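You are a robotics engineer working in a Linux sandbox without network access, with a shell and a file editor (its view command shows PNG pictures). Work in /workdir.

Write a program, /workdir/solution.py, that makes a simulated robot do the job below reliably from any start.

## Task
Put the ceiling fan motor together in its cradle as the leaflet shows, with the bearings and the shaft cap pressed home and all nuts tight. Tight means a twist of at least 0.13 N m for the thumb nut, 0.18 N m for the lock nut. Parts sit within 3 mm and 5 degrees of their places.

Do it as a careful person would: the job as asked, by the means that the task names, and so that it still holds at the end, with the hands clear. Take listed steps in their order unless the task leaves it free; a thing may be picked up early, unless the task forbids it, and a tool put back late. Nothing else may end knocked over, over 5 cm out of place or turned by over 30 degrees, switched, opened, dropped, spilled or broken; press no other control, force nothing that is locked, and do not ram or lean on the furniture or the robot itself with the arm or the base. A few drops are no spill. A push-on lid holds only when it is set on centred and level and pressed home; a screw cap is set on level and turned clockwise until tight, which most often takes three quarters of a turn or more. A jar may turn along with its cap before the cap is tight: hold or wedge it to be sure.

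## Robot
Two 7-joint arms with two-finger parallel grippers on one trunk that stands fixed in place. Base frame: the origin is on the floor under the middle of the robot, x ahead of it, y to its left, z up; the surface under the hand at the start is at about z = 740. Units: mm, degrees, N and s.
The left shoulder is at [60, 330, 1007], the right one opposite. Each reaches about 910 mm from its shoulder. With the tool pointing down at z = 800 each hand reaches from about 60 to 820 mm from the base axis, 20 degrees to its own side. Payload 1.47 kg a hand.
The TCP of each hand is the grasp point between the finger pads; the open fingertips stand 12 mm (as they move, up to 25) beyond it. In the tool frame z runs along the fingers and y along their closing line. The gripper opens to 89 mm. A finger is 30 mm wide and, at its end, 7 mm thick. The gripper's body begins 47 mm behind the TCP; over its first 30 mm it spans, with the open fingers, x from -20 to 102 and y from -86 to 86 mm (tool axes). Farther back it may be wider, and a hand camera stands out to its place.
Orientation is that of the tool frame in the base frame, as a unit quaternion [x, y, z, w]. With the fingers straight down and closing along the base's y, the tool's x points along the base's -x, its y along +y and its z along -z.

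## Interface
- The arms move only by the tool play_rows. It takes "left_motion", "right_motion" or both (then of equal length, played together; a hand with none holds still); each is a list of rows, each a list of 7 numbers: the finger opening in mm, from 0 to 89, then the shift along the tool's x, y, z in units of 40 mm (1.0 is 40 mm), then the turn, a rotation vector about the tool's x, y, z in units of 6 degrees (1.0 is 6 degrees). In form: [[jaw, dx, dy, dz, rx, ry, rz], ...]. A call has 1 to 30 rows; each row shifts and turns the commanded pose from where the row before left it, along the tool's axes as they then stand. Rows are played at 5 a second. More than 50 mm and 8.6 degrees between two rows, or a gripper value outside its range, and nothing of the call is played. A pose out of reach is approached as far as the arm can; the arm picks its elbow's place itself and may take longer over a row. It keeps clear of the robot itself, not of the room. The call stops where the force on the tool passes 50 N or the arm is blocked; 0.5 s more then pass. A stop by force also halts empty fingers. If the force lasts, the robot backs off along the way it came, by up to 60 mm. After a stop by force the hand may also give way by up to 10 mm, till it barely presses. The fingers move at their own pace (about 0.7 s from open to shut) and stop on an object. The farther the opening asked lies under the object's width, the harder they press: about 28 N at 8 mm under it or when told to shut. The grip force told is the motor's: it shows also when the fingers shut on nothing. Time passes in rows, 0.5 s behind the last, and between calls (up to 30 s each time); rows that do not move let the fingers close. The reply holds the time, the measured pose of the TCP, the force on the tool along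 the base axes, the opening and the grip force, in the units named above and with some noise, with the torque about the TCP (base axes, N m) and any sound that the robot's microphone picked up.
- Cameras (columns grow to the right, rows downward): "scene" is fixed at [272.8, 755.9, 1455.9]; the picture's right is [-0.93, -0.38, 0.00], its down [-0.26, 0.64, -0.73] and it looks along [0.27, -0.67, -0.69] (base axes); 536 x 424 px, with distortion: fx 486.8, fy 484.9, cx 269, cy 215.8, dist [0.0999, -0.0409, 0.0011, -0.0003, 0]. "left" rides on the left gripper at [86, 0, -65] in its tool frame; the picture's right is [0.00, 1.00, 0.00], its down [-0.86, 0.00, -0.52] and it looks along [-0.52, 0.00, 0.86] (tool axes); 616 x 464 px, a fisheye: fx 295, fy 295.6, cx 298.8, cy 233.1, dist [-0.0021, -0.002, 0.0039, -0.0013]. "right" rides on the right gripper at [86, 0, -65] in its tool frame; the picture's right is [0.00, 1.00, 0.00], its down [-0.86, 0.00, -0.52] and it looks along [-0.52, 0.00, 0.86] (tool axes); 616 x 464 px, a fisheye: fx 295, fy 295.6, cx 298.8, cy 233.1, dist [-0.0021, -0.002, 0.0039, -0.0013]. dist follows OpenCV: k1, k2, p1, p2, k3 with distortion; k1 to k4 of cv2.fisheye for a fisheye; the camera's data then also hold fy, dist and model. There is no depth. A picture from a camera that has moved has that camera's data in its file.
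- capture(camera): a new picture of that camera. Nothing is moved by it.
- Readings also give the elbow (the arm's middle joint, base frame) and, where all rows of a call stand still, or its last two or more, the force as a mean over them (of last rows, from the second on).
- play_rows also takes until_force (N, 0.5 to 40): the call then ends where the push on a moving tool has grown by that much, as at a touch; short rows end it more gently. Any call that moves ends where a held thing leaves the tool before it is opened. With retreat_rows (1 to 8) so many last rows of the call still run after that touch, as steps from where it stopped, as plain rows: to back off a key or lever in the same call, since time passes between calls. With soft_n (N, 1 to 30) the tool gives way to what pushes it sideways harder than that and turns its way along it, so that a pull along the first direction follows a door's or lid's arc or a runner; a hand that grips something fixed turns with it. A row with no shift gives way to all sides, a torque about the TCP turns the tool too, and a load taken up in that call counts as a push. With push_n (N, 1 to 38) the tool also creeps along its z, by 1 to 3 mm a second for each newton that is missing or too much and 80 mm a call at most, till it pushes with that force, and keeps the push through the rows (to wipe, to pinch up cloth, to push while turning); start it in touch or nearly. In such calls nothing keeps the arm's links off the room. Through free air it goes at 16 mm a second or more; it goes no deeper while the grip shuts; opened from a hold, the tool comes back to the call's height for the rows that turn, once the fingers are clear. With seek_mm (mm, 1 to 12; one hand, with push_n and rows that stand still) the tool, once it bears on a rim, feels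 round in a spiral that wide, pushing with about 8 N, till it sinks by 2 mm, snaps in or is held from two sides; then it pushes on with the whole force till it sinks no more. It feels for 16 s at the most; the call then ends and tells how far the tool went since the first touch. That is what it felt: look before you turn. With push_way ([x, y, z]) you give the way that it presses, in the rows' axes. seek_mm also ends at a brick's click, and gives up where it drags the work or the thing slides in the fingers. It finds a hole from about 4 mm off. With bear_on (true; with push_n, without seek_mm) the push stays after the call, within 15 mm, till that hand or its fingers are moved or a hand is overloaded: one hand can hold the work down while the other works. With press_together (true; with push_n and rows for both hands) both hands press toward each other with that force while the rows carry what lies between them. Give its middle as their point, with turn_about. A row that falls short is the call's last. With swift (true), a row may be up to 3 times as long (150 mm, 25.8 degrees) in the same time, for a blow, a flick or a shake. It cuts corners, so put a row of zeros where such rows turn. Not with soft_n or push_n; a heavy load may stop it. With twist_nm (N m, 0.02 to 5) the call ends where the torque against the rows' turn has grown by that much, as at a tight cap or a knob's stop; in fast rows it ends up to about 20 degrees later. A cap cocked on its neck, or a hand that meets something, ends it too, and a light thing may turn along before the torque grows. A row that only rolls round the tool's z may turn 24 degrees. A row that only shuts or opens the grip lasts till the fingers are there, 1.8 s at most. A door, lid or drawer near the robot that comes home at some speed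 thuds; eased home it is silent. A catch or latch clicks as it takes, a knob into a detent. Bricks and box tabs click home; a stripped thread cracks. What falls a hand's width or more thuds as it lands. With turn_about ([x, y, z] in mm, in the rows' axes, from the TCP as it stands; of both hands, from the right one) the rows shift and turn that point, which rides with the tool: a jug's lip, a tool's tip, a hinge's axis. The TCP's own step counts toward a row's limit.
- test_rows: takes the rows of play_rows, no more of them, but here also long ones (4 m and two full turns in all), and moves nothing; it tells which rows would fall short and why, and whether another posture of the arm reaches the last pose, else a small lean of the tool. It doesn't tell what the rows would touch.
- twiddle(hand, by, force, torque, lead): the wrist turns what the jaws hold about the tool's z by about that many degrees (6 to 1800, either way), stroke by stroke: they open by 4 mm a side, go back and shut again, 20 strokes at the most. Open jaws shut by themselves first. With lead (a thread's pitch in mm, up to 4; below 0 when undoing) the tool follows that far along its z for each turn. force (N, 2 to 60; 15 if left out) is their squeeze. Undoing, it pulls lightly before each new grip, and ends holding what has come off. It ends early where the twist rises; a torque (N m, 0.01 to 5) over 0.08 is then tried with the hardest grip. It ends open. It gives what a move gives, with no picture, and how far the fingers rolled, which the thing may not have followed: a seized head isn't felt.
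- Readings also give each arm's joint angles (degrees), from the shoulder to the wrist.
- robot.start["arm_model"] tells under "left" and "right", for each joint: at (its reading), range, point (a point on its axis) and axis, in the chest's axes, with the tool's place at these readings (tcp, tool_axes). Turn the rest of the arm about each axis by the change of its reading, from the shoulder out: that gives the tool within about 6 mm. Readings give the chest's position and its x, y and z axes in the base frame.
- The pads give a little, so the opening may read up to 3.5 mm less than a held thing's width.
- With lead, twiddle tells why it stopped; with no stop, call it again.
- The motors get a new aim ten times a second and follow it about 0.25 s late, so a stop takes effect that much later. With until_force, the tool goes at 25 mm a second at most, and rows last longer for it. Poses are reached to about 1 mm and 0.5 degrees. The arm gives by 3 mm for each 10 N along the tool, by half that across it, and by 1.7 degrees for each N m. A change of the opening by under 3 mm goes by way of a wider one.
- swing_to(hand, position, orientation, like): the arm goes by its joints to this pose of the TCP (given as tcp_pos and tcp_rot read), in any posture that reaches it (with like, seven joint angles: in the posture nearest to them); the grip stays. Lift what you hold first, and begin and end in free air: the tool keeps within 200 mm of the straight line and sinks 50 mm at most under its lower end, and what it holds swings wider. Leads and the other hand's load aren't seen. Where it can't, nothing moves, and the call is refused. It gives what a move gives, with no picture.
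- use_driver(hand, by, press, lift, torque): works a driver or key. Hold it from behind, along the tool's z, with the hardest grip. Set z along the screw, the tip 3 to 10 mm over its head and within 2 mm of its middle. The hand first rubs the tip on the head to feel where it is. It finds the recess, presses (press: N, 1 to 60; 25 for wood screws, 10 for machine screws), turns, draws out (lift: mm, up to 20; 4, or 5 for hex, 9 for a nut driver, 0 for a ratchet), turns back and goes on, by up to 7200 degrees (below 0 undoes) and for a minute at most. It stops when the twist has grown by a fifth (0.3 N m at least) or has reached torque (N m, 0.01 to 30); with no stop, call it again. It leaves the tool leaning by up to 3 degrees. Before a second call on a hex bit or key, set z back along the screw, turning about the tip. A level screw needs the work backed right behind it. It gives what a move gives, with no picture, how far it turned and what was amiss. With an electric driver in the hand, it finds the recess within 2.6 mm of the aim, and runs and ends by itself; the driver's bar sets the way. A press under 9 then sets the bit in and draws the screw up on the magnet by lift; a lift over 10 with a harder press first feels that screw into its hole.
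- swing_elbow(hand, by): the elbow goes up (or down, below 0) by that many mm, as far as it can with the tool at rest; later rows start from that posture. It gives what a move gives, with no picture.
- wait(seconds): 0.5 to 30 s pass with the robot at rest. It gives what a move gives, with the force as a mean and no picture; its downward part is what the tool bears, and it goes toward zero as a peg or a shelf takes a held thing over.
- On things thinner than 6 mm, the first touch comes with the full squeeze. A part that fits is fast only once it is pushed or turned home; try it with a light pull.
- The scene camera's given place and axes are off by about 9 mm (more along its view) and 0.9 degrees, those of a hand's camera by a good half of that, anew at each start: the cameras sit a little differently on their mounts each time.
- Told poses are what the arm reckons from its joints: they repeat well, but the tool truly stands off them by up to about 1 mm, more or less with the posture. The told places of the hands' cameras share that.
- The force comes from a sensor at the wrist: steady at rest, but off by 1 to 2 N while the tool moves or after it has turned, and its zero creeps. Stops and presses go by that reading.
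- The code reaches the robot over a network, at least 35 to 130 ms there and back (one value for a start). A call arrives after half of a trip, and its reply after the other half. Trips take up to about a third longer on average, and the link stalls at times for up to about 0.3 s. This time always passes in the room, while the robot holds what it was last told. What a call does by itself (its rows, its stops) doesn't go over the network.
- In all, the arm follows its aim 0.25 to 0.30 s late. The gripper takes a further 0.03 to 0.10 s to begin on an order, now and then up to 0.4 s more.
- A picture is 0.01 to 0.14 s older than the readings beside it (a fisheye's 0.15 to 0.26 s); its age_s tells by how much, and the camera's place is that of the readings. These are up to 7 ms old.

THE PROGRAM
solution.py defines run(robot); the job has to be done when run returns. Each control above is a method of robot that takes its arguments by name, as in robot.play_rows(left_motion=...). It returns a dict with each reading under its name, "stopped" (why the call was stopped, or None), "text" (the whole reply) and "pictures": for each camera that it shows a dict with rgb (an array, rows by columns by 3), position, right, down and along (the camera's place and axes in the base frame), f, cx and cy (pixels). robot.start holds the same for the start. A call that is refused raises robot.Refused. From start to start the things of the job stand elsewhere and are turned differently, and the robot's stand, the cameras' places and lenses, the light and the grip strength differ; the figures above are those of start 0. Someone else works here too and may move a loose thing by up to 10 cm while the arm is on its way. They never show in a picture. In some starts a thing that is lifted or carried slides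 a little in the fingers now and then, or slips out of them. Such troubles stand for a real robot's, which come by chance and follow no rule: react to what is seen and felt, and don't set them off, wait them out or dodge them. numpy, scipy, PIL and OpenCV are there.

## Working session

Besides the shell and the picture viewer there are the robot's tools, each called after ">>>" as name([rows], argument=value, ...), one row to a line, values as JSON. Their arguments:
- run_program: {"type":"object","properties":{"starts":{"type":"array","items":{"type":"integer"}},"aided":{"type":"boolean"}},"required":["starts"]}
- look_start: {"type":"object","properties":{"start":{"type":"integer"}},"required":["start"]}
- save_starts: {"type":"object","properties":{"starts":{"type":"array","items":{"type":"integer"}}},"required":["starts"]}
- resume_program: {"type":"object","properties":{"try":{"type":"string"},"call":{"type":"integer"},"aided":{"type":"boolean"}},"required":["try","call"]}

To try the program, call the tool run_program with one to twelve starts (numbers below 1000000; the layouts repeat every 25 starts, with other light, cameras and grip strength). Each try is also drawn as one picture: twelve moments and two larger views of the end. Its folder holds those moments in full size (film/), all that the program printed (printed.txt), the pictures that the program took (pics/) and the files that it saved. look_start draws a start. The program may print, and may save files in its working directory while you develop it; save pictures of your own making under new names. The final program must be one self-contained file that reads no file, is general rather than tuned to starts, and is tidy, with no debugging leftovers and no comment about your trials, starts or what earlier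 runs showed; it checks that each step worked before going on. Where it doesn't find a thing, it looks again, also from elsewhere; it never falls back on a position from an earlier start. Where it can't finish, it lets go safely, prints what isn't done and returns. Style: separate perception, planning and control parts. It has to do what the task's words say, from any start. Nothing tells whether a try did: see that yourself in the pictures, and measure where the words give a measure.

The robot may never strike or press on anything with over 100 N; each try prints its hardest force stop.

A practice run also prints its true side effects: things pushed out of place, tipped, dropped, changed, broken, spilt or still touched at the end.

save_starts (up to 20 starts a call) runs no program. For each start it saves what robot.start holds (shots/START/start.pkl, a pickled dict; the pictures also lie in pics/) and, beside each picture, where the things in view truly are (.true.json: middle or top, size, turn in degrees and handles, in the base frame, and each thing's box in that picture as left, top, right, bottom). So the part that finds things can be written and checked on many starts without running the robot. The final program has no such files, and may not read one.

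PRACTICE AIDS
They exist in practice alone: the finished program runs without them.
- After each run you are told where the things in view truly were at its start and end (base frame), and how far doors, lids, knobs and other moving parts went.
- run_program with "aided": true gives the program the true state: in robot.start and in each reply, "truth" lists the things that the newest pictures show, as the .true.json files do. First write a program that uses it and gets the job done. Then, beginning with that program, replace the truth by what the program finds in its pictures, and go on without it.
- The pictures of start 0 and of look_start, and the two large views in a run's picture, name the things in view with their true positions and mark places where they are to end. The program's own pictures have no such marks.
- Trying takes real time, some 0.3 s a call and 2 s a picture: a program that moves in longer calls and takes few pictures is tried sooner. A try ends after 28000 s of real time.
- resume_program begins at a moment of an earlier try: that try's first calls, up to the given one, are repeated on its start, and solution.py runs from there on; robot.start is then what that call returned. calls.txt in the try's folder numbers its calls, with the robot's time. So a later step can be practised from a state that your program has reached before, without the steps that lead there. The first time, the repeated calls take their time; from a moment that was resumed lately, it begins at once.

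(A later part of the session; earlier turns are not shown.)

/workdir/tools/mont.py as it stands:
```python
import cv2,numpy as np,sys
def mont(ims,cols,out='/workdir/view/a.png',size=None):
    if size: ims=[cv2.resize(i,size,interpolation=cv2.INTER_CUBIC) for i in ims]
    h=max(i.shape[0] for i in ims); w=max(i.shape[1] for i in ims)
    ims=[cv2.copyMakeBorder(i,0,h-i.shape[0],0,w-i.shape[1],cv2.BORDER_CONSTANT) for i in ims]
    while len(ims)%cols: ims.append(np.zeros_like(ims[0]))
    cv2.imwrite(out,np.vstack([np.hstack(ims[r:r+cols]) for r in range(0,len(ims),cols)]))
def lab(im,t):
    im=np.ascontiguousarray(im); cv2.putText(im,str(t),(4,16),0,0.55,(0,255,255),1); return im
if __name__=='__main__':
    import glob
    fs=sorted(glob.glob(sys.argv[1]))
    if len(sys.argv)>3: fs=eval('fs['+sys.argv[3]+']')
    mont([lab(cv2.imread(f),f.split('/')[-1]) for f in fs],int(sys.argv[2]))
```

>>> run_program(starts=[100,101,102,103,104,105,106,107,108,109,110,111], aided=true)

```text
start 100: the program crashed; ended at 18 s after 13 calls; force stops 0; side effects: none; picture: runs/022_start100/film.png
truly, at the start (base frame, mm): rotor ring middle [711.0, 403.0, 748.0], turned -102.0 degrees; wound fan stator middle [725.0, 140.0, 825.0], turned -90.0 degrees; top cover middle [420.0, 312.0, 760.0], turned 12.0 degrees; capacitor carrier middle [548.0, -84.0, 748.0], turned -87.0 degrees; round capacitor middle [763.0, -196.0, 762.0], turned -70.0 degrees; terminal block middle [709.0, -244.0, 752.0], turned 94.0 degrees; canopy middle [589.0, -246.0, 774.0], turned -95.0 degrees; thumb nut middle [462.0, 43.0, 752.0], turned 96.0 degrees; thumb nut middle [477.0, 139.0, 752.0], turned 152.0 degrees; thumb nut middle [463.0, -92.0, 752.0], turned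 140.0 degrees; red bearing middle [416.0, 85.0, 745.0], turned -180.0 degrees; blue bearing middle [703.0, -126.0, 745.0], turned 5.0 degrees; lock nut middle [432.0, -272.0, 747.0], turned -127.0 degrees; shaft cap middle [718.0, -49.0, 747.0], turned -34.0 degrees; bottom cover middle [591.0, 70.0, 771.0], turned -90.0 degrees; black knob nut middle [502.0, -520.0, 858.0], turned -90.0 degrees
truly, at the end (base frame, mm): rotor ring middle [711.0, 403.0, 748.0], turned -102.0 degrees; wound fan stator middle [725.0, 140.0, 825.0], turned -90.0 degrees; top cover middle [420.0, 312.0, 760.0], turned 12.0 degrees; capacitor carrier middle [548.0, -84.0, 748.0], turned -87.0 degrees; round capacitor middle [763.0, -196.0, 762.0], turned -70.0 degrees; terminal block middle [709.0, -244.0, 752.0], turned 94.0 degrees; canopy middle [589.0, -246.0, 774.0], turned -95.0 degrees; thumb nut middle [462.0, 43.0, 752.0], turned 96.0 degrees; thumb nut middle [477.0, 139.0, 752.0], turned 152.0 degrees; thumb nut middle [463.0, -92.0, 752.0], turned 140.0 degrees; red bearing middle [416.0, 85.0, 745.0], turned -180.0 degrees; blue bearing middle [703.0, -126.0, 745.0], turned 5.0 degrees; lock nut middle [432.0, -272.0, 747.0], turned -127.0 degrees; shaft cap middle [718.0, -49.0, 747.0], turned -34.0 degrees; black knob nut middle [502.0, -520.0, 858.0], turned -90.0 degrees; bearing bridge middle [502.0, -560.0, 837.0], turned -90.0 degrees
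swung [-11. -52.   0. 159.   8.  43. -16.] [-10.9, -51.8, -0.2, 158.8, 8.2, 42.6, -15.3] 3.4
swung [-11. -52.   0. 159.   8.  43. -16.] [-10.4, -51.7, -0.6, 158.8, 7.7, 42.5, -15.4] 6.7
left to [ 660  380 1030] err [ 0.  -1.  -1.7] rot [ 0.1  0.3 -0.1] F [-1.1  0.8  1.1] open 88.7 
left to [ 660  120 1030] err [-1.4  0.4 -2.3] rot [0.1 0.  0. ] F [-1.1  0.7  0.7] open 88.7 
left to [ 400  120 1030] err [-1.4  0.2 -2. ] rot [ 0.  -0.1 -0.1] F [-1.   0.6  0.6] open 88.7 
Traceback (most recent call last):
  File "solution.py", line 136, in run
    C=np.array([t for t in T.values() if t['name']=='bottom cover'][0]['centre'][:2])-[9.5,0]
               ~~~~~~~~~~~~~~~~~~~~~~~~~~~~~~~~~~~~~~~~~~~~~~~~~~~~^^^
IndexError: list index out of range

start 101: the program crashed; ended at 18 s after 13 calls; force stops 0; side effects: none; picture: runs/022_start101/film.png
truly, at the start (base frame, mm): rotor ring middle [760.0, 362.0, 748.0], turned -14.0 degrees; wound fan stator middle [713.0, 148.0, 825.0], turned -93.0 degrees; top cover middle [467.0, 219.0, 760.0], turned -6.0 degrees; capacitor carrier middle [592.0, -156.0, 748.0], turned -83.0 degrees; round capacitor middle [599.0, 142.0, 762.0], turned 171.0 degrees; terminal block middle [458.0, -125.0, 752.0], turned -113.0 degrees; canopy middle [643.0, -310.0, 774.0], turned -126.0 degrees; thumb nut middle [470.0, -338.0, 752.0], turned -42.0 degrees; thumb nut middle [470.0, -69.0, 752.0], turned 42.0 degrees; thumb nut middle [408.0, 88.0, 752.0], turned 105.0 degrees; red bearing middle [590.0, 202.0, 745.0], turned -108.0 degrees; blue bearing middle [698.0, -124.0, 745.0], turned 177.0 degrees; lock nut middle [491.0, -257.0, 747.0], turned 2.0 degrees; shaft cap middle [710.0, -171.0, 747.0], turned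 162.0 degrees; bottom cover middle [591.0, 20.0, 771.0], turned -90.0 degrees; wooden stator ring middle [713.0, 148.0, 750.0], turned -93.0 degrees
truly, at the end (base frame, mm): rotor ring middle [760.0, 362.0, 748.0], turned -14.0 degrees; wound fan stator middle [713.0, 148.0, 825.0], turned -93.0 degrees; top cover middle [467.0, 219.0, 760.0], turned -6.0 degrees; capacitor carrier middle [592.0, -156.0, 748.0], turned -83.0 degrees; round capacitor middle [599.0, 142.0, 762.0], turned 171.0 degrees; terminal block middle [458.0, -125.0, 752.0], turned -113.0 degrees; canopy middle [643.0, -310.0, 774.0], turned -126.0 degrees; thumb nut middle [470.0, -338.0, 752.0], turned -42.0 degrees; thumb nut middle [470.0, -69.0, 752.0], turned 42.0 degrees; thumb nut middle [408.0, 88.0, 752.0], turned 105.0 degrees; red bearing middle [590.0, 202.0, 745.0], turned -108.0 degrees; blue bearing middle [698.0, -124.0, 745.0], turned 177.0 degrees; lock nut middle [491.0, -257.0, 747.0], turned 2.0 degrees; shaft cap middle [710.0, -171.0, 747.0], turned 162.0 degrees; black knob nut middle [502.0, -570.0, 858.0], turned -90.0 degrees; bearing bridge middle [502.0, -610.0, 837.0], turned -90.0 degrees
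swung [-11. -52.   0. 159.   8.  43. -16.] [-11.1, -51.7, 0.0, 158.7, 8.3, 42.8, -15.8] 3.5
swung [-11. -52.   0. 159.   8.  43. -16.] [-10.4, -51.6, -0.5, 158.8, 7.4, 42.4, -14.9] 6.7
left to [ 660  380 1030] err [1.  0.3 0. ] rot [-0.1  0.2  0.1] F [-0.7  0.2  0. ] open 88.8 
left to [ 660  120 1030] err [0.6 2.3 0.4] rot [0. 0. 0.] F [-0.7  0.5 -0.1] open 88.8 
left to [ 400  120 1030] err [-0.1  0.3 -0.6] rot [-0.1 -0.1 -0. ] F [-0.3  0.4  0.1] open 88.8 
Traceback (most recent call last):
  File "solution.py", line 136, in run
    C=np.array([t for t in T.values() if t['name']=='bottom cover'][0]['centre'][:2])-[9.5,0]
               ~~~~~~~~~~~~~~~~~~~~~~~~~~~~~~~~~~~~~~~~~~~~~~~~~~~~^^^
IndexError: list index out of range

start 102: the program crashed; ended at 19 s after 13 calls; force stops 0; side effects: none; picture: runs/022_start102/film.png
truly, at the start (base frame, mm): rotor ring middle [761.0, 324.0, 748.0], turned -165.0 degrees; wound fan stator middle [712.0, 114.0, 825.0], turned -97.0 degrees; top cover middle [481.0, 256.0, 760.0], turned 72.0 degrees; capacitor carrier middle [662.0, -292.0, 748.0], turned -176.0 degrees; round capacitor middle [481.0, 79.0, 762.0], turned -11.0 degrees; terminal block middle [518.0, -295.0, 752.0], turned -94.0 degrees; canopy middle [454.0, -473.0, 774.0], turned 165.0 degrees; thumb nut middle [631.0, -141.0, 752.0], turned 4.0 degrees; thumb nut middle [821.0, -351.0, 752.0], turned -151.0 degrees; thumb nut middle [533.0, -129.0, 752.0], turned -6.0 degrees; red bearing middle [655.0, 211.0, 745.0], turned -128.0 degrees; blue bearing middle [460.0, -250.0, 745.0], turned 22.0 degrees; lock nut middle [302.0, -207.0, 747.0], turned 151.0 degrees; shaft cap middle [759.0, -64.0, 747.0], turned -96.0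 degrees; black knob nut middle [502.0, -620.0, 858.0], turned -90.0 degrees; bottom cover middle [591.0, -30.0, 771.0], turned -90.0 degrees
truly, at the end (base frame, mm): rotor ring middle [761.0, 324.0, 748.0], turned -165.0 degrees; wound fan stator middle [712.0, 114.0, 825.0], turned -97.0 degrees; top cover middle [481.0, 256.0, 760.0], turned 72.0 degrees; capacitor carrier middle [662.0, -292.0, 748.0], turned -176.0 degrees; round capacitor middle [481.0, 79.0, 762.0], turned -11.0 degrees; terminal block middle [518.0, -295.0, 752.0], turned -94.0 degrees; canopy middle [454.0, -473.0, 774.0], turned 165.0 degrees; thumb nut middle [631.0, -141.0, 752.0], turned 4.0 degrees; thumb nut middle [821.0, -351.0, 752.0], turned -151.0 degrees; thumb nut middle [533.0, -129.0, 752.0], turned -6.0 degrees; red bearing middle [655.0, 211.0, 745.0], turned -128.0 degrees; blue bearing middle [460.0, -250.0, 745.0], turned 22.0 degrees; lock nut middle [302.0, -207.0, 747.0], turned 151.0 degrees; shaft cap middle [759.0, -64.0, 747.0], turned -96.0 degrees; black knob nut middle [502.0, -620.0, 858.0], turned -90.0 degrees; bearing bridge middle [502.0, -660.0, 837.0], turned -90.0 degrees
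swung [-11. -52.   0. 159.   8.  43. -16.] [-11.0, -51.7, -0.1, 158.7, 8.1, 42.8, -15.5] 3.3
swung [-11. -52.   0. 159.   8.  43. -16.] [-10.4, -51.7, -0.5, 158.7, 7.6, 42.6, -14.8] 6.9
left to [ 660  380 1030] err [-0.4  0.1  1.6] rot [ 0.1  0.1 -0.1] F [ 0.2 -0.5 -0.2] open 88.7 
left to [ 660  120 1030] err [0.5 0.1 0.6] rot [0.1 0.  0. ] F [ 0.6 -0.4 -0.1] open 88.7 
left to [ 400  120 1030] err [-0.2  0.8 -0.5] rot [ 0.1 -0.1 -0.1] F [ 0.3 -0.5 -0.5] open 88.7 
Traceback (most recent call last):
  File "solution.py", line 136, in run
    C=np.array([t for t in T.values() if t['name']=='bottom cover'][0]['centre'][:2])-[9.5,0]
               ~~~~~~~~~~~~~~~~~~~~~~~~~~~~~~~~~~~~~~~~~~~~~~~~~~~~^^^
IndexError: list index out of range

start 103: the program crashed; ended at 19 s after 13 calls; force stops 0; side effects: none; picture: runs/022_start103/film.png
truly, at the start (base frame, mm): rotor ring middle [814.0, 319.0, 748.0], turned -57.0 degrees; wound fan stator middle [717.0, 148.0, 825.0], turned -107.0 degrees; top cover middle [525.0, 223.0, 760.0], turned 55.0 degrees; capacitor carrier middle [587.0, -210.0, 748.0], turned -90.0 degrees; round capacitor middle [573.0, -385.0, 762.0], turned -103.0 degrees; terminal block middle [480.0, -160.0, 752.0], turned 58.0 degrees; canopy middle [825.0, -347.0, 774.0], turned 152.0 degrees; thumb nut middle [713.0, -130.0, 752.0], turned -86.0 degrees; thumb nut middle [387.0, 57.0, 752.0], turned -98.0 degrees; thumb nut middle [668.0, -229.0, 752.0], turned 136.0 degrees; red bearing middle [721.0, -239.0, 745.0], turned -33.0 degrees; blue bearing middle [640.0, -341.0, 745.0], turned -159.0 degrees; lock nut middle [468.0, -75.0, 747.0], turned 12.0 degrees; shaft cap middle [504.0, -281.0, 747.0], turned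 -23.0 degrees; bottom cover middle [591.0, -30.0, 771.0], turned -90.0 degrees
truly, at the end (base frame, mm): rotor ring middle [814.0, 319.0, 748.0], turned -57.0 degrees; wound fan stator middle [717.0, 148.0, 825.0], turned -107.0 degrees; top cover middle [525.0, 223.0, 760.0], turned 55.0 degrees; capacitor carrier middle [587.0, -210.0, 748.0], turned -90.0 degrees; round capacitor middle [573.0, -385.0, 762.0], turned -103.0 degrees; terminal block middle [480.0, -160.0, 752.0], turned 58.0 degrees; canopy middle [825.0, -347.0, 774.0], turned 152.0 degrees; thumb nut middle [713.0, -130.0, 752.0], turned -86.0 degrees; thumb nut middle [387.0, 57.0, 752.0], turned -98.0 degrees; thumb nut middle [668.0, -229.0, 752.0], turned 136.0 degrees; red bearing middle [721.0, -239.0, 745.0], turned -33.0 degrees; blue bearing middle [640.0, -341.0, 745.0], turned -159.0 degrees; lock nut middle [468.0, -75.0, 747.0], turned 12.0 degrees; shaft cap middle [504.0, -281.0, 747.0], turned -23.0 degrees; black knob nut middle [502.0, -620.0, 858.0], turned -90.0 degrees; bearing bridge middle [502.0, -660.0, 837.0], turned -90.0 degrees
swung [-11. -52.   0. 159.   8.  43. -16.] [-10.6, -51.6, -0.3, 158.7, 7.7, 42.7, -15.0] 3.2
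swung [-11. -52.   0. 159.   8.  43. -16.] [-10.4, -51.6, -0.7, 158.7, 7.6, 42.6, -15.2] 6.5
left to [ 660  380 1030] err [-0.3  0.3  1.6] rot [ 0.   0.  -0.1] F [ 2.9  2.  -0.3] open 88.8 
left to [ 660  120 1030] err [-0.3  0.2  1.8] rot [0.1 0.  0. ] F [2.9 2.4 0.1] open 88.8 
left to [ 400  120 1030] err [-1.6  0.2 -0.5] rot [ 0.  -0.1 -0.1] F [ 3.4  2.  -0.1] open 88.8 
Traceback (most recent call last):
  File "solution.py", line 136, in run
    C=np.array([t for t in T.values() if t['name']=='bottom cover'][0]['centre'][:2])-[9.5,0]
               ~~~~~~~~~~~~~~~~~~~~~~~~~~~~~~~~~~~~~~~~~~~~~~~~~~~~^^^
IndexError: list index out of range

start 104: the program crashed; ended at 20 s after 13 calls; force stops 0; side effects: none; picture: runs/022_start104/film.png
truly, at the start (base frame, mm): rotor ring middle [870.0, 308.0, 748.0], turned -119.0 degrees; wound fan stator middle [729.0, 24.0, 825.0], turned -91.0 degrees; top cover middle [480.0, 209.0, 760.0], turned 92.0 degrees; capacitor carrier middle [633.0, -235.0, 748.0], turned 163.0 degrees; round capacitor middle [474.0, -16.0, 762.0], turned -51.0 degrees; terminal block middle [355.0, -91.0, 752.0], turned -112.0 degrees; canopy middle [487.0, -299.0, 774.0], turned -168.0 degrees; thumb nut middle [436.0, -437.0, 752.0], turned 171.0 degrees; thumb nut middle [732.0, -291.0, 752.0], turned 43.0 degrees; thumb nut middle [484.0, -81.0, 752.0], turned -127.0 degrees; red bearing middle [752.0, -236.0, 745.0], turned -8.0 degrees; blue bearing middle [727.0, -374.0, 745.0], turned 137.0 degrees; lock nut middle [438.0, -66.0, 747.0], turned -152.0 degrees; shaft cap middle [556.0, -436.0, 747.0], turned 99.0 degrees; bottom cover middle [591.0, -30.0, 771.0], turned -90.0 degrees; nylon spacer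 middle [507.0, 405.0, 746.0], turned -90.0 degrees
truly, at the end (base frame, mm): rotor ring middle [870.0, 308.0, 748.0], turned -119.0 degrees; wound fan stator middle [729.0, 24.0, 825.0], turned -91.0 degrees; top cover middle [480.0, 209.0, 760.0], turned 92.0 degrees; capacitor carrier middle [633.0, -235.0, 748.0], turned 163.0 degrees; round capacitor middle [474.0, -16.0, 762.0], turned -51.0 degrees; terminal block middle [355.0, -91.0, 752.0], turned -112.0 degrees; canopy middle [487.0, -299.0, 774.0], turned -168.0 degrees; thumb nut middle [436.0, -437.0, 752.0], turned 171.0 degrees; thumb nut middle [732.0, -291.0, 752.0], turned 43.0 degrees; thumb nut middle [484.0, -81.0, 752.0], turned -127.0 degrees; red bearing middle [752.0, -236.0, 745.0], turned -8.0 degrees; blue bearing middle [727.0, -374.0, 745.0], turned 137.0 degrees; lock nut middle [438.0, -66.0, 747.0], turned -152.0 degrees; shaft cap middle [556.0, -436.0, 747.0], turned 99.0 degrees; black knob nut middle [502.0, -620.0, 858.0], turned -90.0 degrees; bearing bridge middle [502.0, -660.0, 837.0], turned -90.0 degrees
swung [-11. -52.   0. 159.   8.  43. -16.] [-11.0, -51.6, -0.2, 158.6, 8.1, 42.9, -15.5] 3.5
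swung [-11. -52.   0. 159.   8.  43. -16.] [-10.4, -51.5, -0.7, 158.6, 7.7, 42.6, -15.2] 6.7
left to [ 660  380 1030] err [-0.5  0.5  1.2] rot [-0.1 -0.   0.1] F [-2.4  4.4 -3.6] open 88.8 
left to [ 660  120 1030] err [0.3 1.3 1.4] rot [-0.1  0.  -0. ] F [-2.5  4.5 -3.7] open 88.8 
left to [ 400  120 1030] err [0.1 0.8 0.1] rot [-0.1 -0.1 -0. ] F [-2.2  4.4 -3.3] open 88.8 
Traceback (most recent call last):
  File "solution.py", line 136, in run
    C=np.array([t for t in T.values() if t['name']=='bottom cover'][0]['centre'][:2])-[9.5,0]
               ~~~~~~~~~~~~~~~~~~~~~~~~~~~~~~~~~~~~~~~~~~~~~~~~~~~~^^^
IndexError: list index out of range

start 105: the program crashed; ended at 20 s after 13 calls; force stops 0; side effects: none; picture: runs/022_start105/film.png
truly, at the start (base frame, mm): rotor ring middle [765.0, 326.0, 748.0], turned -92.0 degrees; wound fan stator middle [671.0, 186.0, 825.0], turned -104.0 degrees; top cover middle [473.0, 202.0, 760.0], turned -86.0 degrees; capacitor carrier middle [578.0, -184.0, 748.0], turned -81.0 degrees; round capacitor middle [796.0, -303.0, 762.0], turned -51.0 degrees; terminal block middle [483.0, -12.0, 752.0], turned 66.0 degrees; canopy middle [581.0, -346.0, 774.0], turned -77.0 degrees; thumb nut middle [316.0, -223.0, 752.0], turned 142.0 degrees; thumb nut middle [552.0, 86.0, 752.0], turned -148.0 degrees; thumb nut middle [461.0, -352.0, 752.0], turned -110.0 degrees; red bearing middle [754.0, -43.0, 745.0], turned -43.0 degrees; blue bearing middle [692.0, -208.0, 745.0], turned -164.0 degrees; lock nut middle [745.0, -337.0, 747.0], turned 36.0 degrees; shaft cap middle [461.0, -234.0, 747.0], turned 57.0 degrees; black knob nut middle [502.0, -620.0, 858.0], turned -90.0 degrees; bearing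 bridge middle [502.0, -660.0, 837.0], turned -90.0 degrees
truly, at the end (base frame, mm): rotor ring middle [765.0, 326.0, 748.0], turned -92.0 degrees; wound fan stator middle [671.0, 186.0, 825.0], turned -104.0 degrees; top cover middle [473.0, 202.0, 760.0], turned -86.0 degrees; capacitor carrier middle [578.0, -184.0, 748.0], turned -81.0 degrees; round capacitor middle [796.0, -303.0, 762.0], turned -51.0 degrees; terminal block middle [483.0, -12.0, 752.0], turned 66.0 degrees; canopy middle [581.0, -346.0, 774.0], turned -77.0 degrees; thumb nut middle [316.0, -223.0, 752.0], turned 142.0 degrees; thumb nut middle [552.0, 86.0, 752.0], turned -148.0 degrees; thumb nut middle [461.0, -352.0, 752.0], turned -110.0 degrees; red bearing middle [754.0, -43.0, 745.0], turned -43.0 degrees; blue bearing middle [692.0, -208.0, 745.0], turned -164.0 degrees; lock nut middle [745.0, -337.0, 747.0], turned 36.0 degrees; shaft cap middle [461.0, -234.0, 747.0], turned 57.0 degrees; black knob nut middle [502.0, -620.0, 858.0], turned -90.0 degrees; bearing bridge middle [502.0, -660.0, 837.0], turned -90.0 degrees
swung [-11. -52.   0. 159.   8.  43. -16.] [-10.9, -51.7, -0.1, 158.7, 8.1, 42.8, -15.3] 3.2
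swung [-11. -52.   0. 159.   8.  43. -16.] [-10.2, -51.6, -0.9, 158.7, 7.5, 42.6, -15.1] 7.4
left to [ 660  380 1030] err [ 0.3 -0.5  0.2] rot [ 0.2  0.1 -0.2] F [ 1. -3. -4.] open 88.8 
left to [ 660  120 1030] err [ 0.   1.2 -0.1] rot [ 0.2  0.1 -0.2] F [ 1.  -3.2 -3.9] open 88.8 
left to [ 400  120 1030] err [-1.1  0.3 -0.7] rot [ 0.2  0.  -0.2] F [ 1.1 -3.1 -3.8] open 88.8 
Traceback (most recent call last):
  File "solution.py", line 136, in run
    C=np.array([t for t in T.values() if t['name']=='bottom cover'][0]['centre'][:2])-[9.5,0]
               ~~~~~~~~~~~~~~~~~~~~~~~~~~~~~~~~~~~~~~~~~~~~~~~~~~~~^^^
IndexError: list index out of range

start 106: the program crashed; ended at 19 s after 13 calls; force stops 0; side effects: none; picture: runs/022_start106/film.png
truly, at the start (base frame, mm): rotor ring middle [818.0, 399.0, 748.0], turned 102.0 degrees; wound fan stator middle [654.0, 336.0, 815.0], turned -176.0 degrees; top cover middle [468.0, 271.0, 760.0], turned 36.0 degrees; capacitor carrier middle [570.0, -85.0, 748.0], turned -87.0 degrees; round capacitor middle [372.0, -97.0, 762.0], turned 178.0 degrees; terminal block middle [713.0, 27.0, 752.0], turned 55.0 degrees; canopy middle [611.0, -236.0, 774.0], turned -94.0 degrees; thumb nut middle [489.0, -270.0, 752.0], turned -129.0 degrees; thumb nut middle [712.0, -331.0, 752.0], turned -23.0 degrees; thumb nut middle [305.0, -195.0, 752.0], turned -131.0 degrees; red bearing middle [472.0, 134.0, 745.0], turned 86.0 degrees; blue bearing middle [461.0, 61.0, 745.0], turned 36.0 degrees; lock nut middle [408.0, -144.0, 747.0], turned -176.0 degrees; shaft cap middle [404.0, 15.0, 747.0], turned -178.0 degrees; bottom cover middle [591.0, 70.0, 771.0], turned -90.0 degrees; black knob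 nut middle [502.0, -520.0, 858.0], turned -90.0 degrees
truly, at the end (base frame, mm): rotor ring middle [818.0, 399.0, 748.0], turned 102.0 degrees; wound fan stator middle [654.0, 336.0, 815.0], turned -176.0 degrees; top cover middle [468.0, 271.0, 760.0], turned 36.0 degrees; capacitor carrier middle [570.0, -85.0, 748.0], turned -87.0 degrees; round capacitor middle [372.0, -97.0, 762.0], turned 178.0 degrees; terminal block middle [713.0, 27.0, 752.0], turned 55.0 degrees; canopy middle [611.0, -236.0, 774.0], turned -94.0 degrees; thumb nut middle [489.0, -270.0, 752.0], turned -129.0 degrees; thumb nut middle [712.0, -331.0, 752.0], turned -23.0 degrees; thumb nut middle [305.0, -195.0, 752.0], turned -131.0 degrees; red bearing middle [472.0, 134.0, 745.0], turned 86.0 degrees; blue bearing middle [461.0, 61.0, 745.0], turned 36.0 degrees; lock nut middle [408.0, -144.0, 747.0], turned -176.0 degrees; shaft cap middle [404.0, 15.0, 747.0], turned -178.0 degrees; black knob nut middle [502.0, -520.0, 858.0], turned -90.0 degrees; bearing bridge middle [502.0, -560.0, 837.0], turned -90.0 degrees
swung [-11. -52.   0. 159.   8.  43. -16.] [-10.8, -51.8, -0.2, 158.8, 7.8, 42.7, -15.3] 3.5
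swung [-11. -52.   0. 159.   8.  43. -16.] [-10.6, -51.6, -0.3, 158.7, 7.5, 42.6, -15.1] 6.8
left to [ 660  380 1030] err [-1.   0.7  0.9] rot [-0.4 -0.1  0. ] F [-4.1 -4.  -2.1] open 88.8 
left to [ 660  120 1030] err [0.4 1.5 1.8] rot [-0.3 -0.1  0.2] F [-4.1 -3.6 -1.9] open 88.8 
left to [ 400  120 1030] err [0.2 1.5 1. ] rot [-0.4 -0.3  0. ] F [-4.2 -4.  -1.8] open 88.8 
Traceback (most recent call last):
  File "solution.py", line 136, in run
    C=np.array([t for t in T.values() if t['name']=='bottom cover'][0]['centre'][:2])-[9.5,0]
               ~~~~~~~~~~~~~~~~~~~~~~~~~~~~~~~~~~~~~~~~~~~~~~~~~~~~^^^
IndexError: list index out of range

start 107: the program crashed; ended at 19 s after 13 calls; force stops 0; side effects: none; picture: runs/022_start107/film.png
truly, at the start (base frame, mm): rotor ring middle [693.0, 399.0, 748.0], turned 8.0 degrees; wound fan stator middle [675.0, 223.0, 825.0], turned -75.0 degrees; top cover middle [481.0, 292.0, 760.0], turned 1.0 degrees; capacitor carrier middle [563.0, -132.0, 748.0], turned 136.0 degrees; round capacitor middle [675.0, -220.0, 762.0], turned -32.0 degrees; terminal block middle [738.0, 108.0, 752.0], turned 151.0 degrees; canopy middle [386.0, -11.0, 774.0], turned 110.0 degrees; thumb nut middle [712.0, -103.0, 752.0], turned -91.0 degrees; thumb nut middle [587.0, 222.0, 752.0], turned -153.0 degrees; thumb nut middle [530.0, -272.0, 752.0], turned 148.0 degrees; red bearing middle [751.0, -20.0, 745.0], turned 88.0 degrees; blue bearing middle [610.0, -249.0, 745.0], turned -6.0 degrees; lock nut middle [669.0, -44.0, 747.0], turned 52.0 degrees; shaft cap middle [415.0, -155.0, 747.0], turned 110.0 degrees; black knob nut middle [502.0, -520.0, 858.0], turned -90.0 degrees; bottom cover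 middle [591.0, 70.0, 771.0], turned -90.0 degrees
truly, at the end (base frame, mm): rotor ring middle [693.0, 399.0, 748.0], turned 8.0 degrees; wound fan stator middle [675.0, 223.0, 825.0], turned -75.0 degrees; top cover middle [481.0, 292.0, 760.0], turned 1.0 degrees; capacitor carrier middle [563.0, -132.0, 748.0], turned 136.0 degrees; round capacitor middle [675.0, -220.0, 762.0], turned -32.0 degrees; terminal block middle [738.0, 108.0, 752.0], turned 151.0 degrees; canopy middle [386.0, -11.0, 774.0], turned 110.0 degrees; thumb nut middle [712.0, -103.0, 752.0], turned -91.0 degrees; thumb nut middle [587.0, 222.0, 752.0], turned -153.0 degrees; thumb nut middle [530.0, -272.0, 752.0], turned 148.0 degrees; red bearing middle [751.0, -20.0, 745.0], turned 88.0 degrees; blue bearing middle [610.0, -249.0, 745.0], turned -6.0 degrees; lock nut middle [669.0, -44.0, 747.0], turned 52.0 degrees; shaft cap middle [415.0, -155.0, 747.0], turned 110.0 degrees; black knob nut middle [502.0, -520.0, 858.0], turned -90.0 degrees; bearing bridge middle [502.0, -560.0, 837.0], turned -90.0 degrees
swung [-11. -52.   0. 159.   8.  43. -16.] [-11.4, -51.7, 0.2, 158.7, 8.8, 42.8, -15.9] 3.5
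swung [-11. -52.   0. 159.   8.  43. -16.] [-9.9, -51.5, -1.3, 158.5, 7.0, 42.8, -14.9] 7.1
left to [ 660  380 1030] err [ 0.3 -1.4  1.3] rot [ 0.  -0.  -0.1] F [ 0.8 -0.3  0. ] open 88.8 
left to [ 660  120 1030] err [-0.2 -0.2  0.1] rot [0.1 0.  0. ] F [1.1 0.1 0.1] open 88.8 
left to [ 400  120 1030] err [-1.4 -0.3 -0.9] rot [ 0.  -0.1 -0.1] F [1.3 0.2 0.2] open 88.8 
Traceback (most recent call last):
  File "solution.py", line 136, in run
    C=np.array([t for t in T.values() if t['name']=='bottom cover'][0]['centre'][:2])-[9.5,0]
               ~~~~~~~~~~~~~~~~~~~~~~~~~~~~~~~~~~~~~~~~~~~~~~~~~~~~^^^
IndexError: list index out of range

start 108: the program crashed; ended at 19 s after 13 calls; force stops 0; side effects: none; picture: runs/022_start108/film.png
truly, at the start (base frame, mm): rotor ring middle [787.0, 458.0, 748.0], turned 65.0 degrees; wound fan stator middle [729.0, 219.0, 825.0], turned -93.0 degrees; top cover middle [550.0, 404.0, 760.0], turned 64.0 degrees; capacitor carrier middle [679.0, -38.0, 748.0], turned -80.0 degrees; round capacitor middle [801.0, -219.0, 762.0], turned -158.0 degrees; terminal block middle [447.0, 167.0, 752.0], turned -31.0 degrees; canopy middle [631.0, -233.0, 774.0], turned 166.0 degrees; thumb nut middle [425.0, -31.0, 752.0], turned 100.0 degrees; thumb nut middle [525.0, -109.0, 752.0], turned 16.0 degrees; thumb nut middle [363.0, -261.0, 752.0], turned 139.0 degrees; red bearing middle [556.0, 266.0, 745.0], turned 57.0 degrees; blue bearing middle [640.0, 246.0, 745.0], turned -26.0 degrees; lock nut middle [386.0, 171.0, 747.0], turned 87.0 degrees; shaft cap middle [446.0, -85.0, 747.0], turned 6.0 degrees; bottom cover middle [591.0, 120.0, 771.0], turned -90.0 degrees; wooden stator ring middle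 [729.0, 219.0, 750.0], turned -93.0 degrees
truly, at the end (base frame, mm): rotor ring middle [787.0, 458.0, 748.0], turned 65.0 degrees; wound fan stator middle [729.0, 219.0, 825.0], turned -93.0 degrees; top cover middle [550.0, 404.0, 760.0], turned 64.0 degrees; capacitor carrier middle [679.0, -38.0, 748.0], turned -80.0 degrees; round capacitor middle [801.0, -219.0, 762.0], turned -158.0 degrees; terminal block middle [447.0, 167.0, 752.0], turned -31.0 degrees; canopy middle [631.0, -233.0, 774.0], turned 166.0 degrees; thumb nut middle [425.0, -31.0, 752.0], turned 100.0 degrees; thumb nut middle [525.0, -109.0, 752.0], turned 16.0 degrees; thumb nut middle [363.0, -261.0, 752.0], turned 139.0 degrees; red bearing middle [556.0, 266.0, 745.0], turned 57.0 degrees; blue bearing middle [640.0, 246.0, 745.0], turned -26.0 degrees; lock nut middle [386.0, 171.0, 747.0], turned 87.0 degrees; shaft cap middle [446.0, -85.0, 747.0], turned 6.0 degrees; black knob nut middle [502.0, -470.0, 858.0], turned -90.0 degrees; bearing bridge middle [502.0, -510.0, 837.0], turned -90.0 degrees
swung [-11. -52.   0. 159.   8.  43. -16.] [-10.7, -51.9, -0.5, 158.9, 8.0, 42.5, -15.5] 3.5
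swung [-11. -52.   0. 159.   8.  43. -16.] [-11.5, -51.6, 0.2, 158.6, 9.0, 42.9, -16.2] 6.7
left to [ 660  380 1030] err [0.3 0.1 1.7] rot [ 0.  -0.  -0.1] F [ 0.1 -0.5 -0.6] open 88.8 
left to [ 660  120 1030] err [0.5 0.3 0.4] rot [ 0.1 -0.   0. ] F [ 0.2 -0.4 -0.1] open 88.8 
left to [ 400  120 1030] err [ 1.2 -0.8  0.4] rot [ 0.  -0.  -0.1] F [-0.1 -0.4 -0.4] open 88.8 
Traceback (most recent call last):
  File "solution.py", line 136, in run
    C=np.array([t for t in T.values() if t['name']=='bottom cover'][0]['centre'][:2])-[9.5,0]
               ~~~~~~~~~~~~~~~~~~~~~~~~~~~~~~~~~~~~~~~~~~~~~~~~~~~~^^^
IndexError: list index out of range

start 109: the program crashed; ended at 17 s after 13 calls; force stops 0; side effects: none; picture: runs/022_start109/film.png
truly, at the start (base frame, mm): rotor ring middle [802.0, 339.0, 748.0], turned 166.0 degrees; wound fan stator middle [721.0, 173.0, 825.0], turned -84.0 degrees; top cover middle [405.0, 184.0, 760.0], turned -87.0 degrees; capacitor carrier middle [670.0, -154.0, 748.0], turned -148.0 degrees; round capacitor middle [690.0, -284.0, 762.0], turned -91.0 degrees; terminal block middle [392.0, -82.0, 752.0], turned 89.0 degrees; canopy middle [567.0, -312.0, 774.0], turned -87.0 degrees; thumb nut middle [457.0, -146.0, 752.0], turned -156.0 degrees; thumb nut middle [486.0, -381.0, 752.0], turned 103.0 degrees; thumb nut middle [740.0, -256.0, 752.0], turned -92.0 degrees; red bearing middle [741.0, -12.0, 745.0], turned -173.0 degrees; blue bearing middle [480.0, -86.0, 745.0], turned -74.0 degrees; lock nut middle [385.0, -125.0, 747.0], turned 107.0 degrees; shaft cap middle [780.0, -338.0, 747.0], turned -140.0 degrees; bottom cover middle [591.0, 20.0, 771.0], turned -90.0 degrees; black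 knob nut middle [502.0, -570.0, 858.0], turned -90.0 degrees
truly, at the end (base frame, mm): rotor ring middle [802.0, 339.0, 748.0], turned 166.0 degrees; wound fan stator middle [721.0, 173.0, 825.0], turned -84.0 degrees; top cover middle [405.0, 184.0, 760.0], turned -87.0 degrees; capacitor carrier middle [670.0, -154.0, 748.0], turned -148.0 degrees; round capacitor middle [690.0, -284.0, 762.0], turned -91.0 degrees; terminal block middle [392.0, -82.0, 752.0], turned 89.0 degrees; canopy middle [567.0, -312.0, 774.0], turned -87.0 degrees; thumb nut middle [457.0, -146.0, 752.0], turned -156.0 degrees; thumb nut middle [486.0, -381.0, 752.0], turned 103.0 degrees; thumb nut middle [740.0, -256.0, 752.0], turned -92.0 degrees; red bearing middle [741.0, -12.0, 745.0], turned -173.0 degrees; blue bearing middle [480.0, -86.0, 745.0], turned -74.0 degrees; lock nut middle [385.0, -125.0, 747.0], turned 107.0 degrees; shaft cap middle [780.0, -338.0, 747.0], turned -140.0 degrees; black knob nut middle [502.0, -570.0, 858.0], turned -90.0 degrees; bearing bridge middle [502.0, -610.0, 837.0], turned -90.0 degrees
swung [-11. -52.   0. 159.   8.  43. -16.] [-11.1, -51.6, -0.2, 158.7, 8.7, 42.8, -15.9] 3.3
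swung [-11. -52.   0. 159.   8.  43. -16.] [-10.5, -51.7, -0.6, 158.7, 7.8, 42.7, -15.4] 6.5
left to [ 660  380 1030] err [ 0.8 -0.9  1.6] rot [ 0.2 -0.  -0.2] F [ 0.2 -0.5 -0.7] open 88.8 
left to [ 660  120 1030] err [-0.1  0.2 -1.7] rot [ 0.4 -0.1 -0. ] F [ 0.  -0.2 -1.2] open 88.8 
left to [ 400  120 1030] err [-0.2  0.2 -1.8] rot [ 0.3 -0.3 -0.3] F [-0.4 -0.3 -1.2] open 88.8 
Traceback (most recent call last):
  File "solution.py", line 136, in run
    C=np.array([t for t in T.values() if t['name']=='bottom cover'][0]['centre'][:2])-[9.5,0]
               ~~~~~~~~~~~~~~~~~~~~~~~~~~~~~~~~~~~~~~~~~~~~~~~~~~~~^^^
IndexError: list index out of range

start 110: the program crashed; ended at 17 s after 13 calls; force stops 0; side effects: none; picture: runs/022_start110/film.png
truly, at the start (base frame, mm): rotor ring middle [841.0, 398.0, 748.0], turned 2.0 degrees; wound fan stator middle [725.0, 209.0, 825.0], turned -96.0 degrees; top cover middle [496.0, 338.0, 760.0], turned 74.0 degrees; capacitor carrier middle [554.0, -121.0, 748.0], turned -79.0 degrees; round capacitor middle [458.0, 51.0, 762.0], turned -118.0 degrees; terminal block middle [618.0, -260.0, 752.0], turned 85.0 degrees; canopy middle [342.0, -266.0, 774.0], turned 160.0 degrees; thumb nut middle [541.0, -289.0, 752.0], turned -154.0 degrees; thumb nut middle [738.0, 11.0, 752.0], turned -65.0 degrees; thumb nut middle [693.0, -103.0, 752.0], turned 22.0 degrees; red bearing middle [446.0, 115.0, 745.0], turned 100.0 degrees; blue bearing middle [724.0, -304.0, 745.0], turned -47.0 degrees; lock nut middle [744.0, -98.0, 747.0], turned -149.0 degrees; shaft cap middle [335.0, -54.0, 747.0], turned -110.0 degrees; bottom cover middle [591.0, 70.0, 771.0], turned -90.0 degrees; black knob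 nut middle [502.0, -520.0, 858.0], turned -90.0 degrees
truly, at the end (base frame, mm): rotor ring middle [841.0, 398.0, 748.0], turned 2.0 degrees; wound fan stator middle [725.0, 209.0, 825.0], turned -96.0 degrees; top cover middle [496.0, 338.0, 760.0], turned 74.0 degrees; capacitor carrier middle [554.0, -121.0, 748.0], turned -79.0 degrees; round capacitor middle [458.0, 51.0, 762.0], turned -118.0 degrees; terminal block middle [618.0, -260.0, 752.0], turned 85.0 degrees; canopy middle [342.0, -266.0, 774.0], turned 160.0 degrees; thumb nut middle [541.0, -289.0, 752.0], turned -154.0 degrees; thumb nut middle [738.0, 11.0, 752.0], turned -65.0 degrees; thumb nut middle [693.0, -103.0, 752.0], turned 22.0 degrees; red bearing middle [446.0, 115.0, 745.0], turned 100.0 degrees; blue bearing middle [724.0, -304.0, 745.0], turned -47.0 degrees; lock nut middle [744.0, -98.0, 747.0], turned -149.0 degrees; shaft cap middle [335.0, -54.0, 747.0], turned -110.0 degrees; black knob nut middle [502.0, -520.0, 858.0], turned -90.0 degrees; bearing bridge middle [502.0, -560.0, 837.0], turned -90.0 degrees
swung [-11. -52.   0. 159.   8.  43. -16.] [-10.8, -51.8, -0.2, 158.8, 7.8, 42.6, -15.1] 3.4
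swung [-11. -52.   0. 159.   8.  43. -16.] [-10.4, -51.4, -0.7, 158.5, 7.8, 42.8, -15.2] 6.7
left to [ 660  380 1030] err [ 0.6 -0.8  0. ] rot [-0.1  0.1 -0.1] F [-4.2  3.2 -2.1] open 88.8 
left to [ 660  120 1030] err [0.  0.1 1.8] rot [ 0.1 -0.   0.1] F [-4.1  3.7 -1.9] open 88.8 
left to [ 400  120 1030] err [-1.5  0.4  1.5] rot [ 0.  -0.1 -0.1] F [-3.9  3.3 -1.9] open 88.8 
Traceback (most recent call last):
  File "solution.py", line 136, in run
    C=np.array([t for t in T.values() if t['name']=='bottom cover'][0]['centre'][:2])-[9.5,0]
               ~~~~~~~~~~~~~~~~~~~~~~~~~~~~~~~~~~~~~~~~~~~~~~~~~~~~^^^
IndexError: list index out of range

start 111: the program crashed; ended at 21 s after 13 calls; force stops 0; side effects: none; picture: runs/022_start111/film.png
truly, at the start (base frame, mm): rotor ring middle [764.0, 294.0, 748.0], turned 118.0 degrees; wound fan stator middle [724.0, 130.0, 825.0], turned -82.0 degrees; top cover middle [340.0, 111.0, 760.0], turned 75.0 degrees; capacitor carrier middle [579.0, -188.0, 748.0], turned -96.0 degrees; round capacitor middle [752.0, -120.0, 762.0], turned -150.0 degrees; terminal block middle [499.0, -365.0, 752.0], turned 135.0 degrees; canopy middle [590.0, -334.0, 774.0], turned -92.0 degrees; thumb nut middle [638.0, -429.0, 752.0], turned -129.0 degrees; thumb nut middle [408.0, -438.0, 752.0], turned 154.0 degrees; thumb nut middle [681.0, -148.0, 752.0], turned -20.0 degrees; red bearing middle [573.0, 182.0, 745.0], turned -81.0 degrees; blue bearing middle [399.0, -116.0, 745.0], turned 3.0 degrees; lock nut middle [719.0, -268.0, 747.0], turned -159.0 degrees; shaft cap middle [796.0, -288.0, 747.0], turned 24.0 degrees; bottom cover middle [591.0, -30.0, 771.0], turned -90.0 degrees; wooden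 stator ring middle [724.0, 130.0, 750.0], turned -82.0 degrees
truly, at the end (base frame, mm): rotor ring middle [764.0, 294.0, 748.0], turned 118.0 degrees; wound fan stator middle [724.0, 130.0, 825.0], turned -82.0 degrees; top cover middle [340.0, 111.0, 760.0], turned 75.0 degrees; capacitor carrier middle [579.0, -188.0, 748.0], turned -96.0 degrees; round capacitor middle [752.0, -120.0, 762.0], turned -150.0 degrees; terminal block middle [499.0, -365.0, 752.0], turned 135.0 degrees; canopy middle [590.0, -334.0, 774.0], turned -92.0 degrees; thumb nut middle [638.0, -429.0, 752.0], turned -129.0 degrees; thumb nut middle [408.0, -438.0, 752.0], turned 154.0 degrees; thumb nut middle [681.0, -148.0, 752.0], turned -20.0 degrees; red bearing middle [573.0, 182.0, 745.0], turned -81.0 degrees; blue bearing middle [399.0, -116.0, 745.0], turned 3.0 degrees; lock nut middle [719.0, -268.0, 747.0], turned -159.0 degrees; shaft cap middle [796.0, -288.0, 747.0], turned 24.0 degrees; black knob nut middle [502.0, -620.0, 858.0], turned -90.0 degrees; bearing bridge middle [502.0, -660.0, 837.0], turned -90.0 degrees
swung [-11. -52.   0. 159.   8.  43. -16.] [-10.8, -51.6, -0.1, 158.6, 8.0, 42.8, -15.3] 3.5
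swung [-11. -52.   0. 159.   8.  43. -16.] [-10.4, -51.8, -0.8, 158.9, 7.8, 42.4, -15.3] 6.7
left to [ 660  380 1030] err [-0.7  1.5  0.5] rot [ 0.   0.1 -0.1] F [ 0.   0.3 -0.2] open 89.0 
left to [ 660  120 1030] err [-0.4  1.4  0.2] rot [ 0.  -0.  -0.1] F [-0.1  0.2 -0.3] open 89.0 
left to [ 400  120 1030] err [0.2 0.7 0.1] rot [ 0.  -0.  -0.1] F [0.1 0.3 0.2] open 89.0 
Traceback (most recent call last):
  File "solution.py", line 136, in run
    C=np.array([t for t in T.values() if t['name']=='bottom cover'][0]['centre'][:2])-[9.5,0]
               ~~~~~~~~~~~~~~~~~~~~~~~~~~~~~~~~~~~~~~~~~~~~~~~~~~~~^^^
IndexError: list index out of range
```

```bash
cd /workdir; for d in runs/02[2-9]* runs/03*; do echo $d $(tail -1 $d/printed.txt) $(grep -c SHORT $d/printed.txt); done
```

```text
runs/022_start100 IndexError: list index out of range 0
runs/022_start101 IndexError: list index out of range 0
runs/022_start102 IndexError: list index out of range 0
runs/022_start103 IndexError: list index out of range 0
runs/022_start104 IndexError: list index out of range 0
runs/022_start105 IndexError: list index out of range 0
runs/022_start106 IndexError: list index out of range 0
runs/022_start107 IndexError: list index out of range 0
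runs/022_start108 IndexError: list index out of range 0
runs/022_start109 IndexError: list index out of range 0
runs/022_start110 IndexError: list index out of range 0
runs/022_start111 IndexError: list index out of range 0
runs/03*tail: cannot open 'runs/03*/printed.txt' for reading: No such file or directory
grep: runs/03*/printed.txt: No such file or directory
```

```bash
cd /workdir; python3 - <<'EOF'
import sys; sys.path.insert(0,'tools')
from mont import *
import glob
fs=[]
for s in (103,108): fs+=sorted(glob.glob(f'runs/022_start{s}/pics/0[01][1-9]_left.png'))[:3]
mont([lab(cv2.imread(f),f[5:]) for f in fs],3)
EOF
```

```text
(no output)
```

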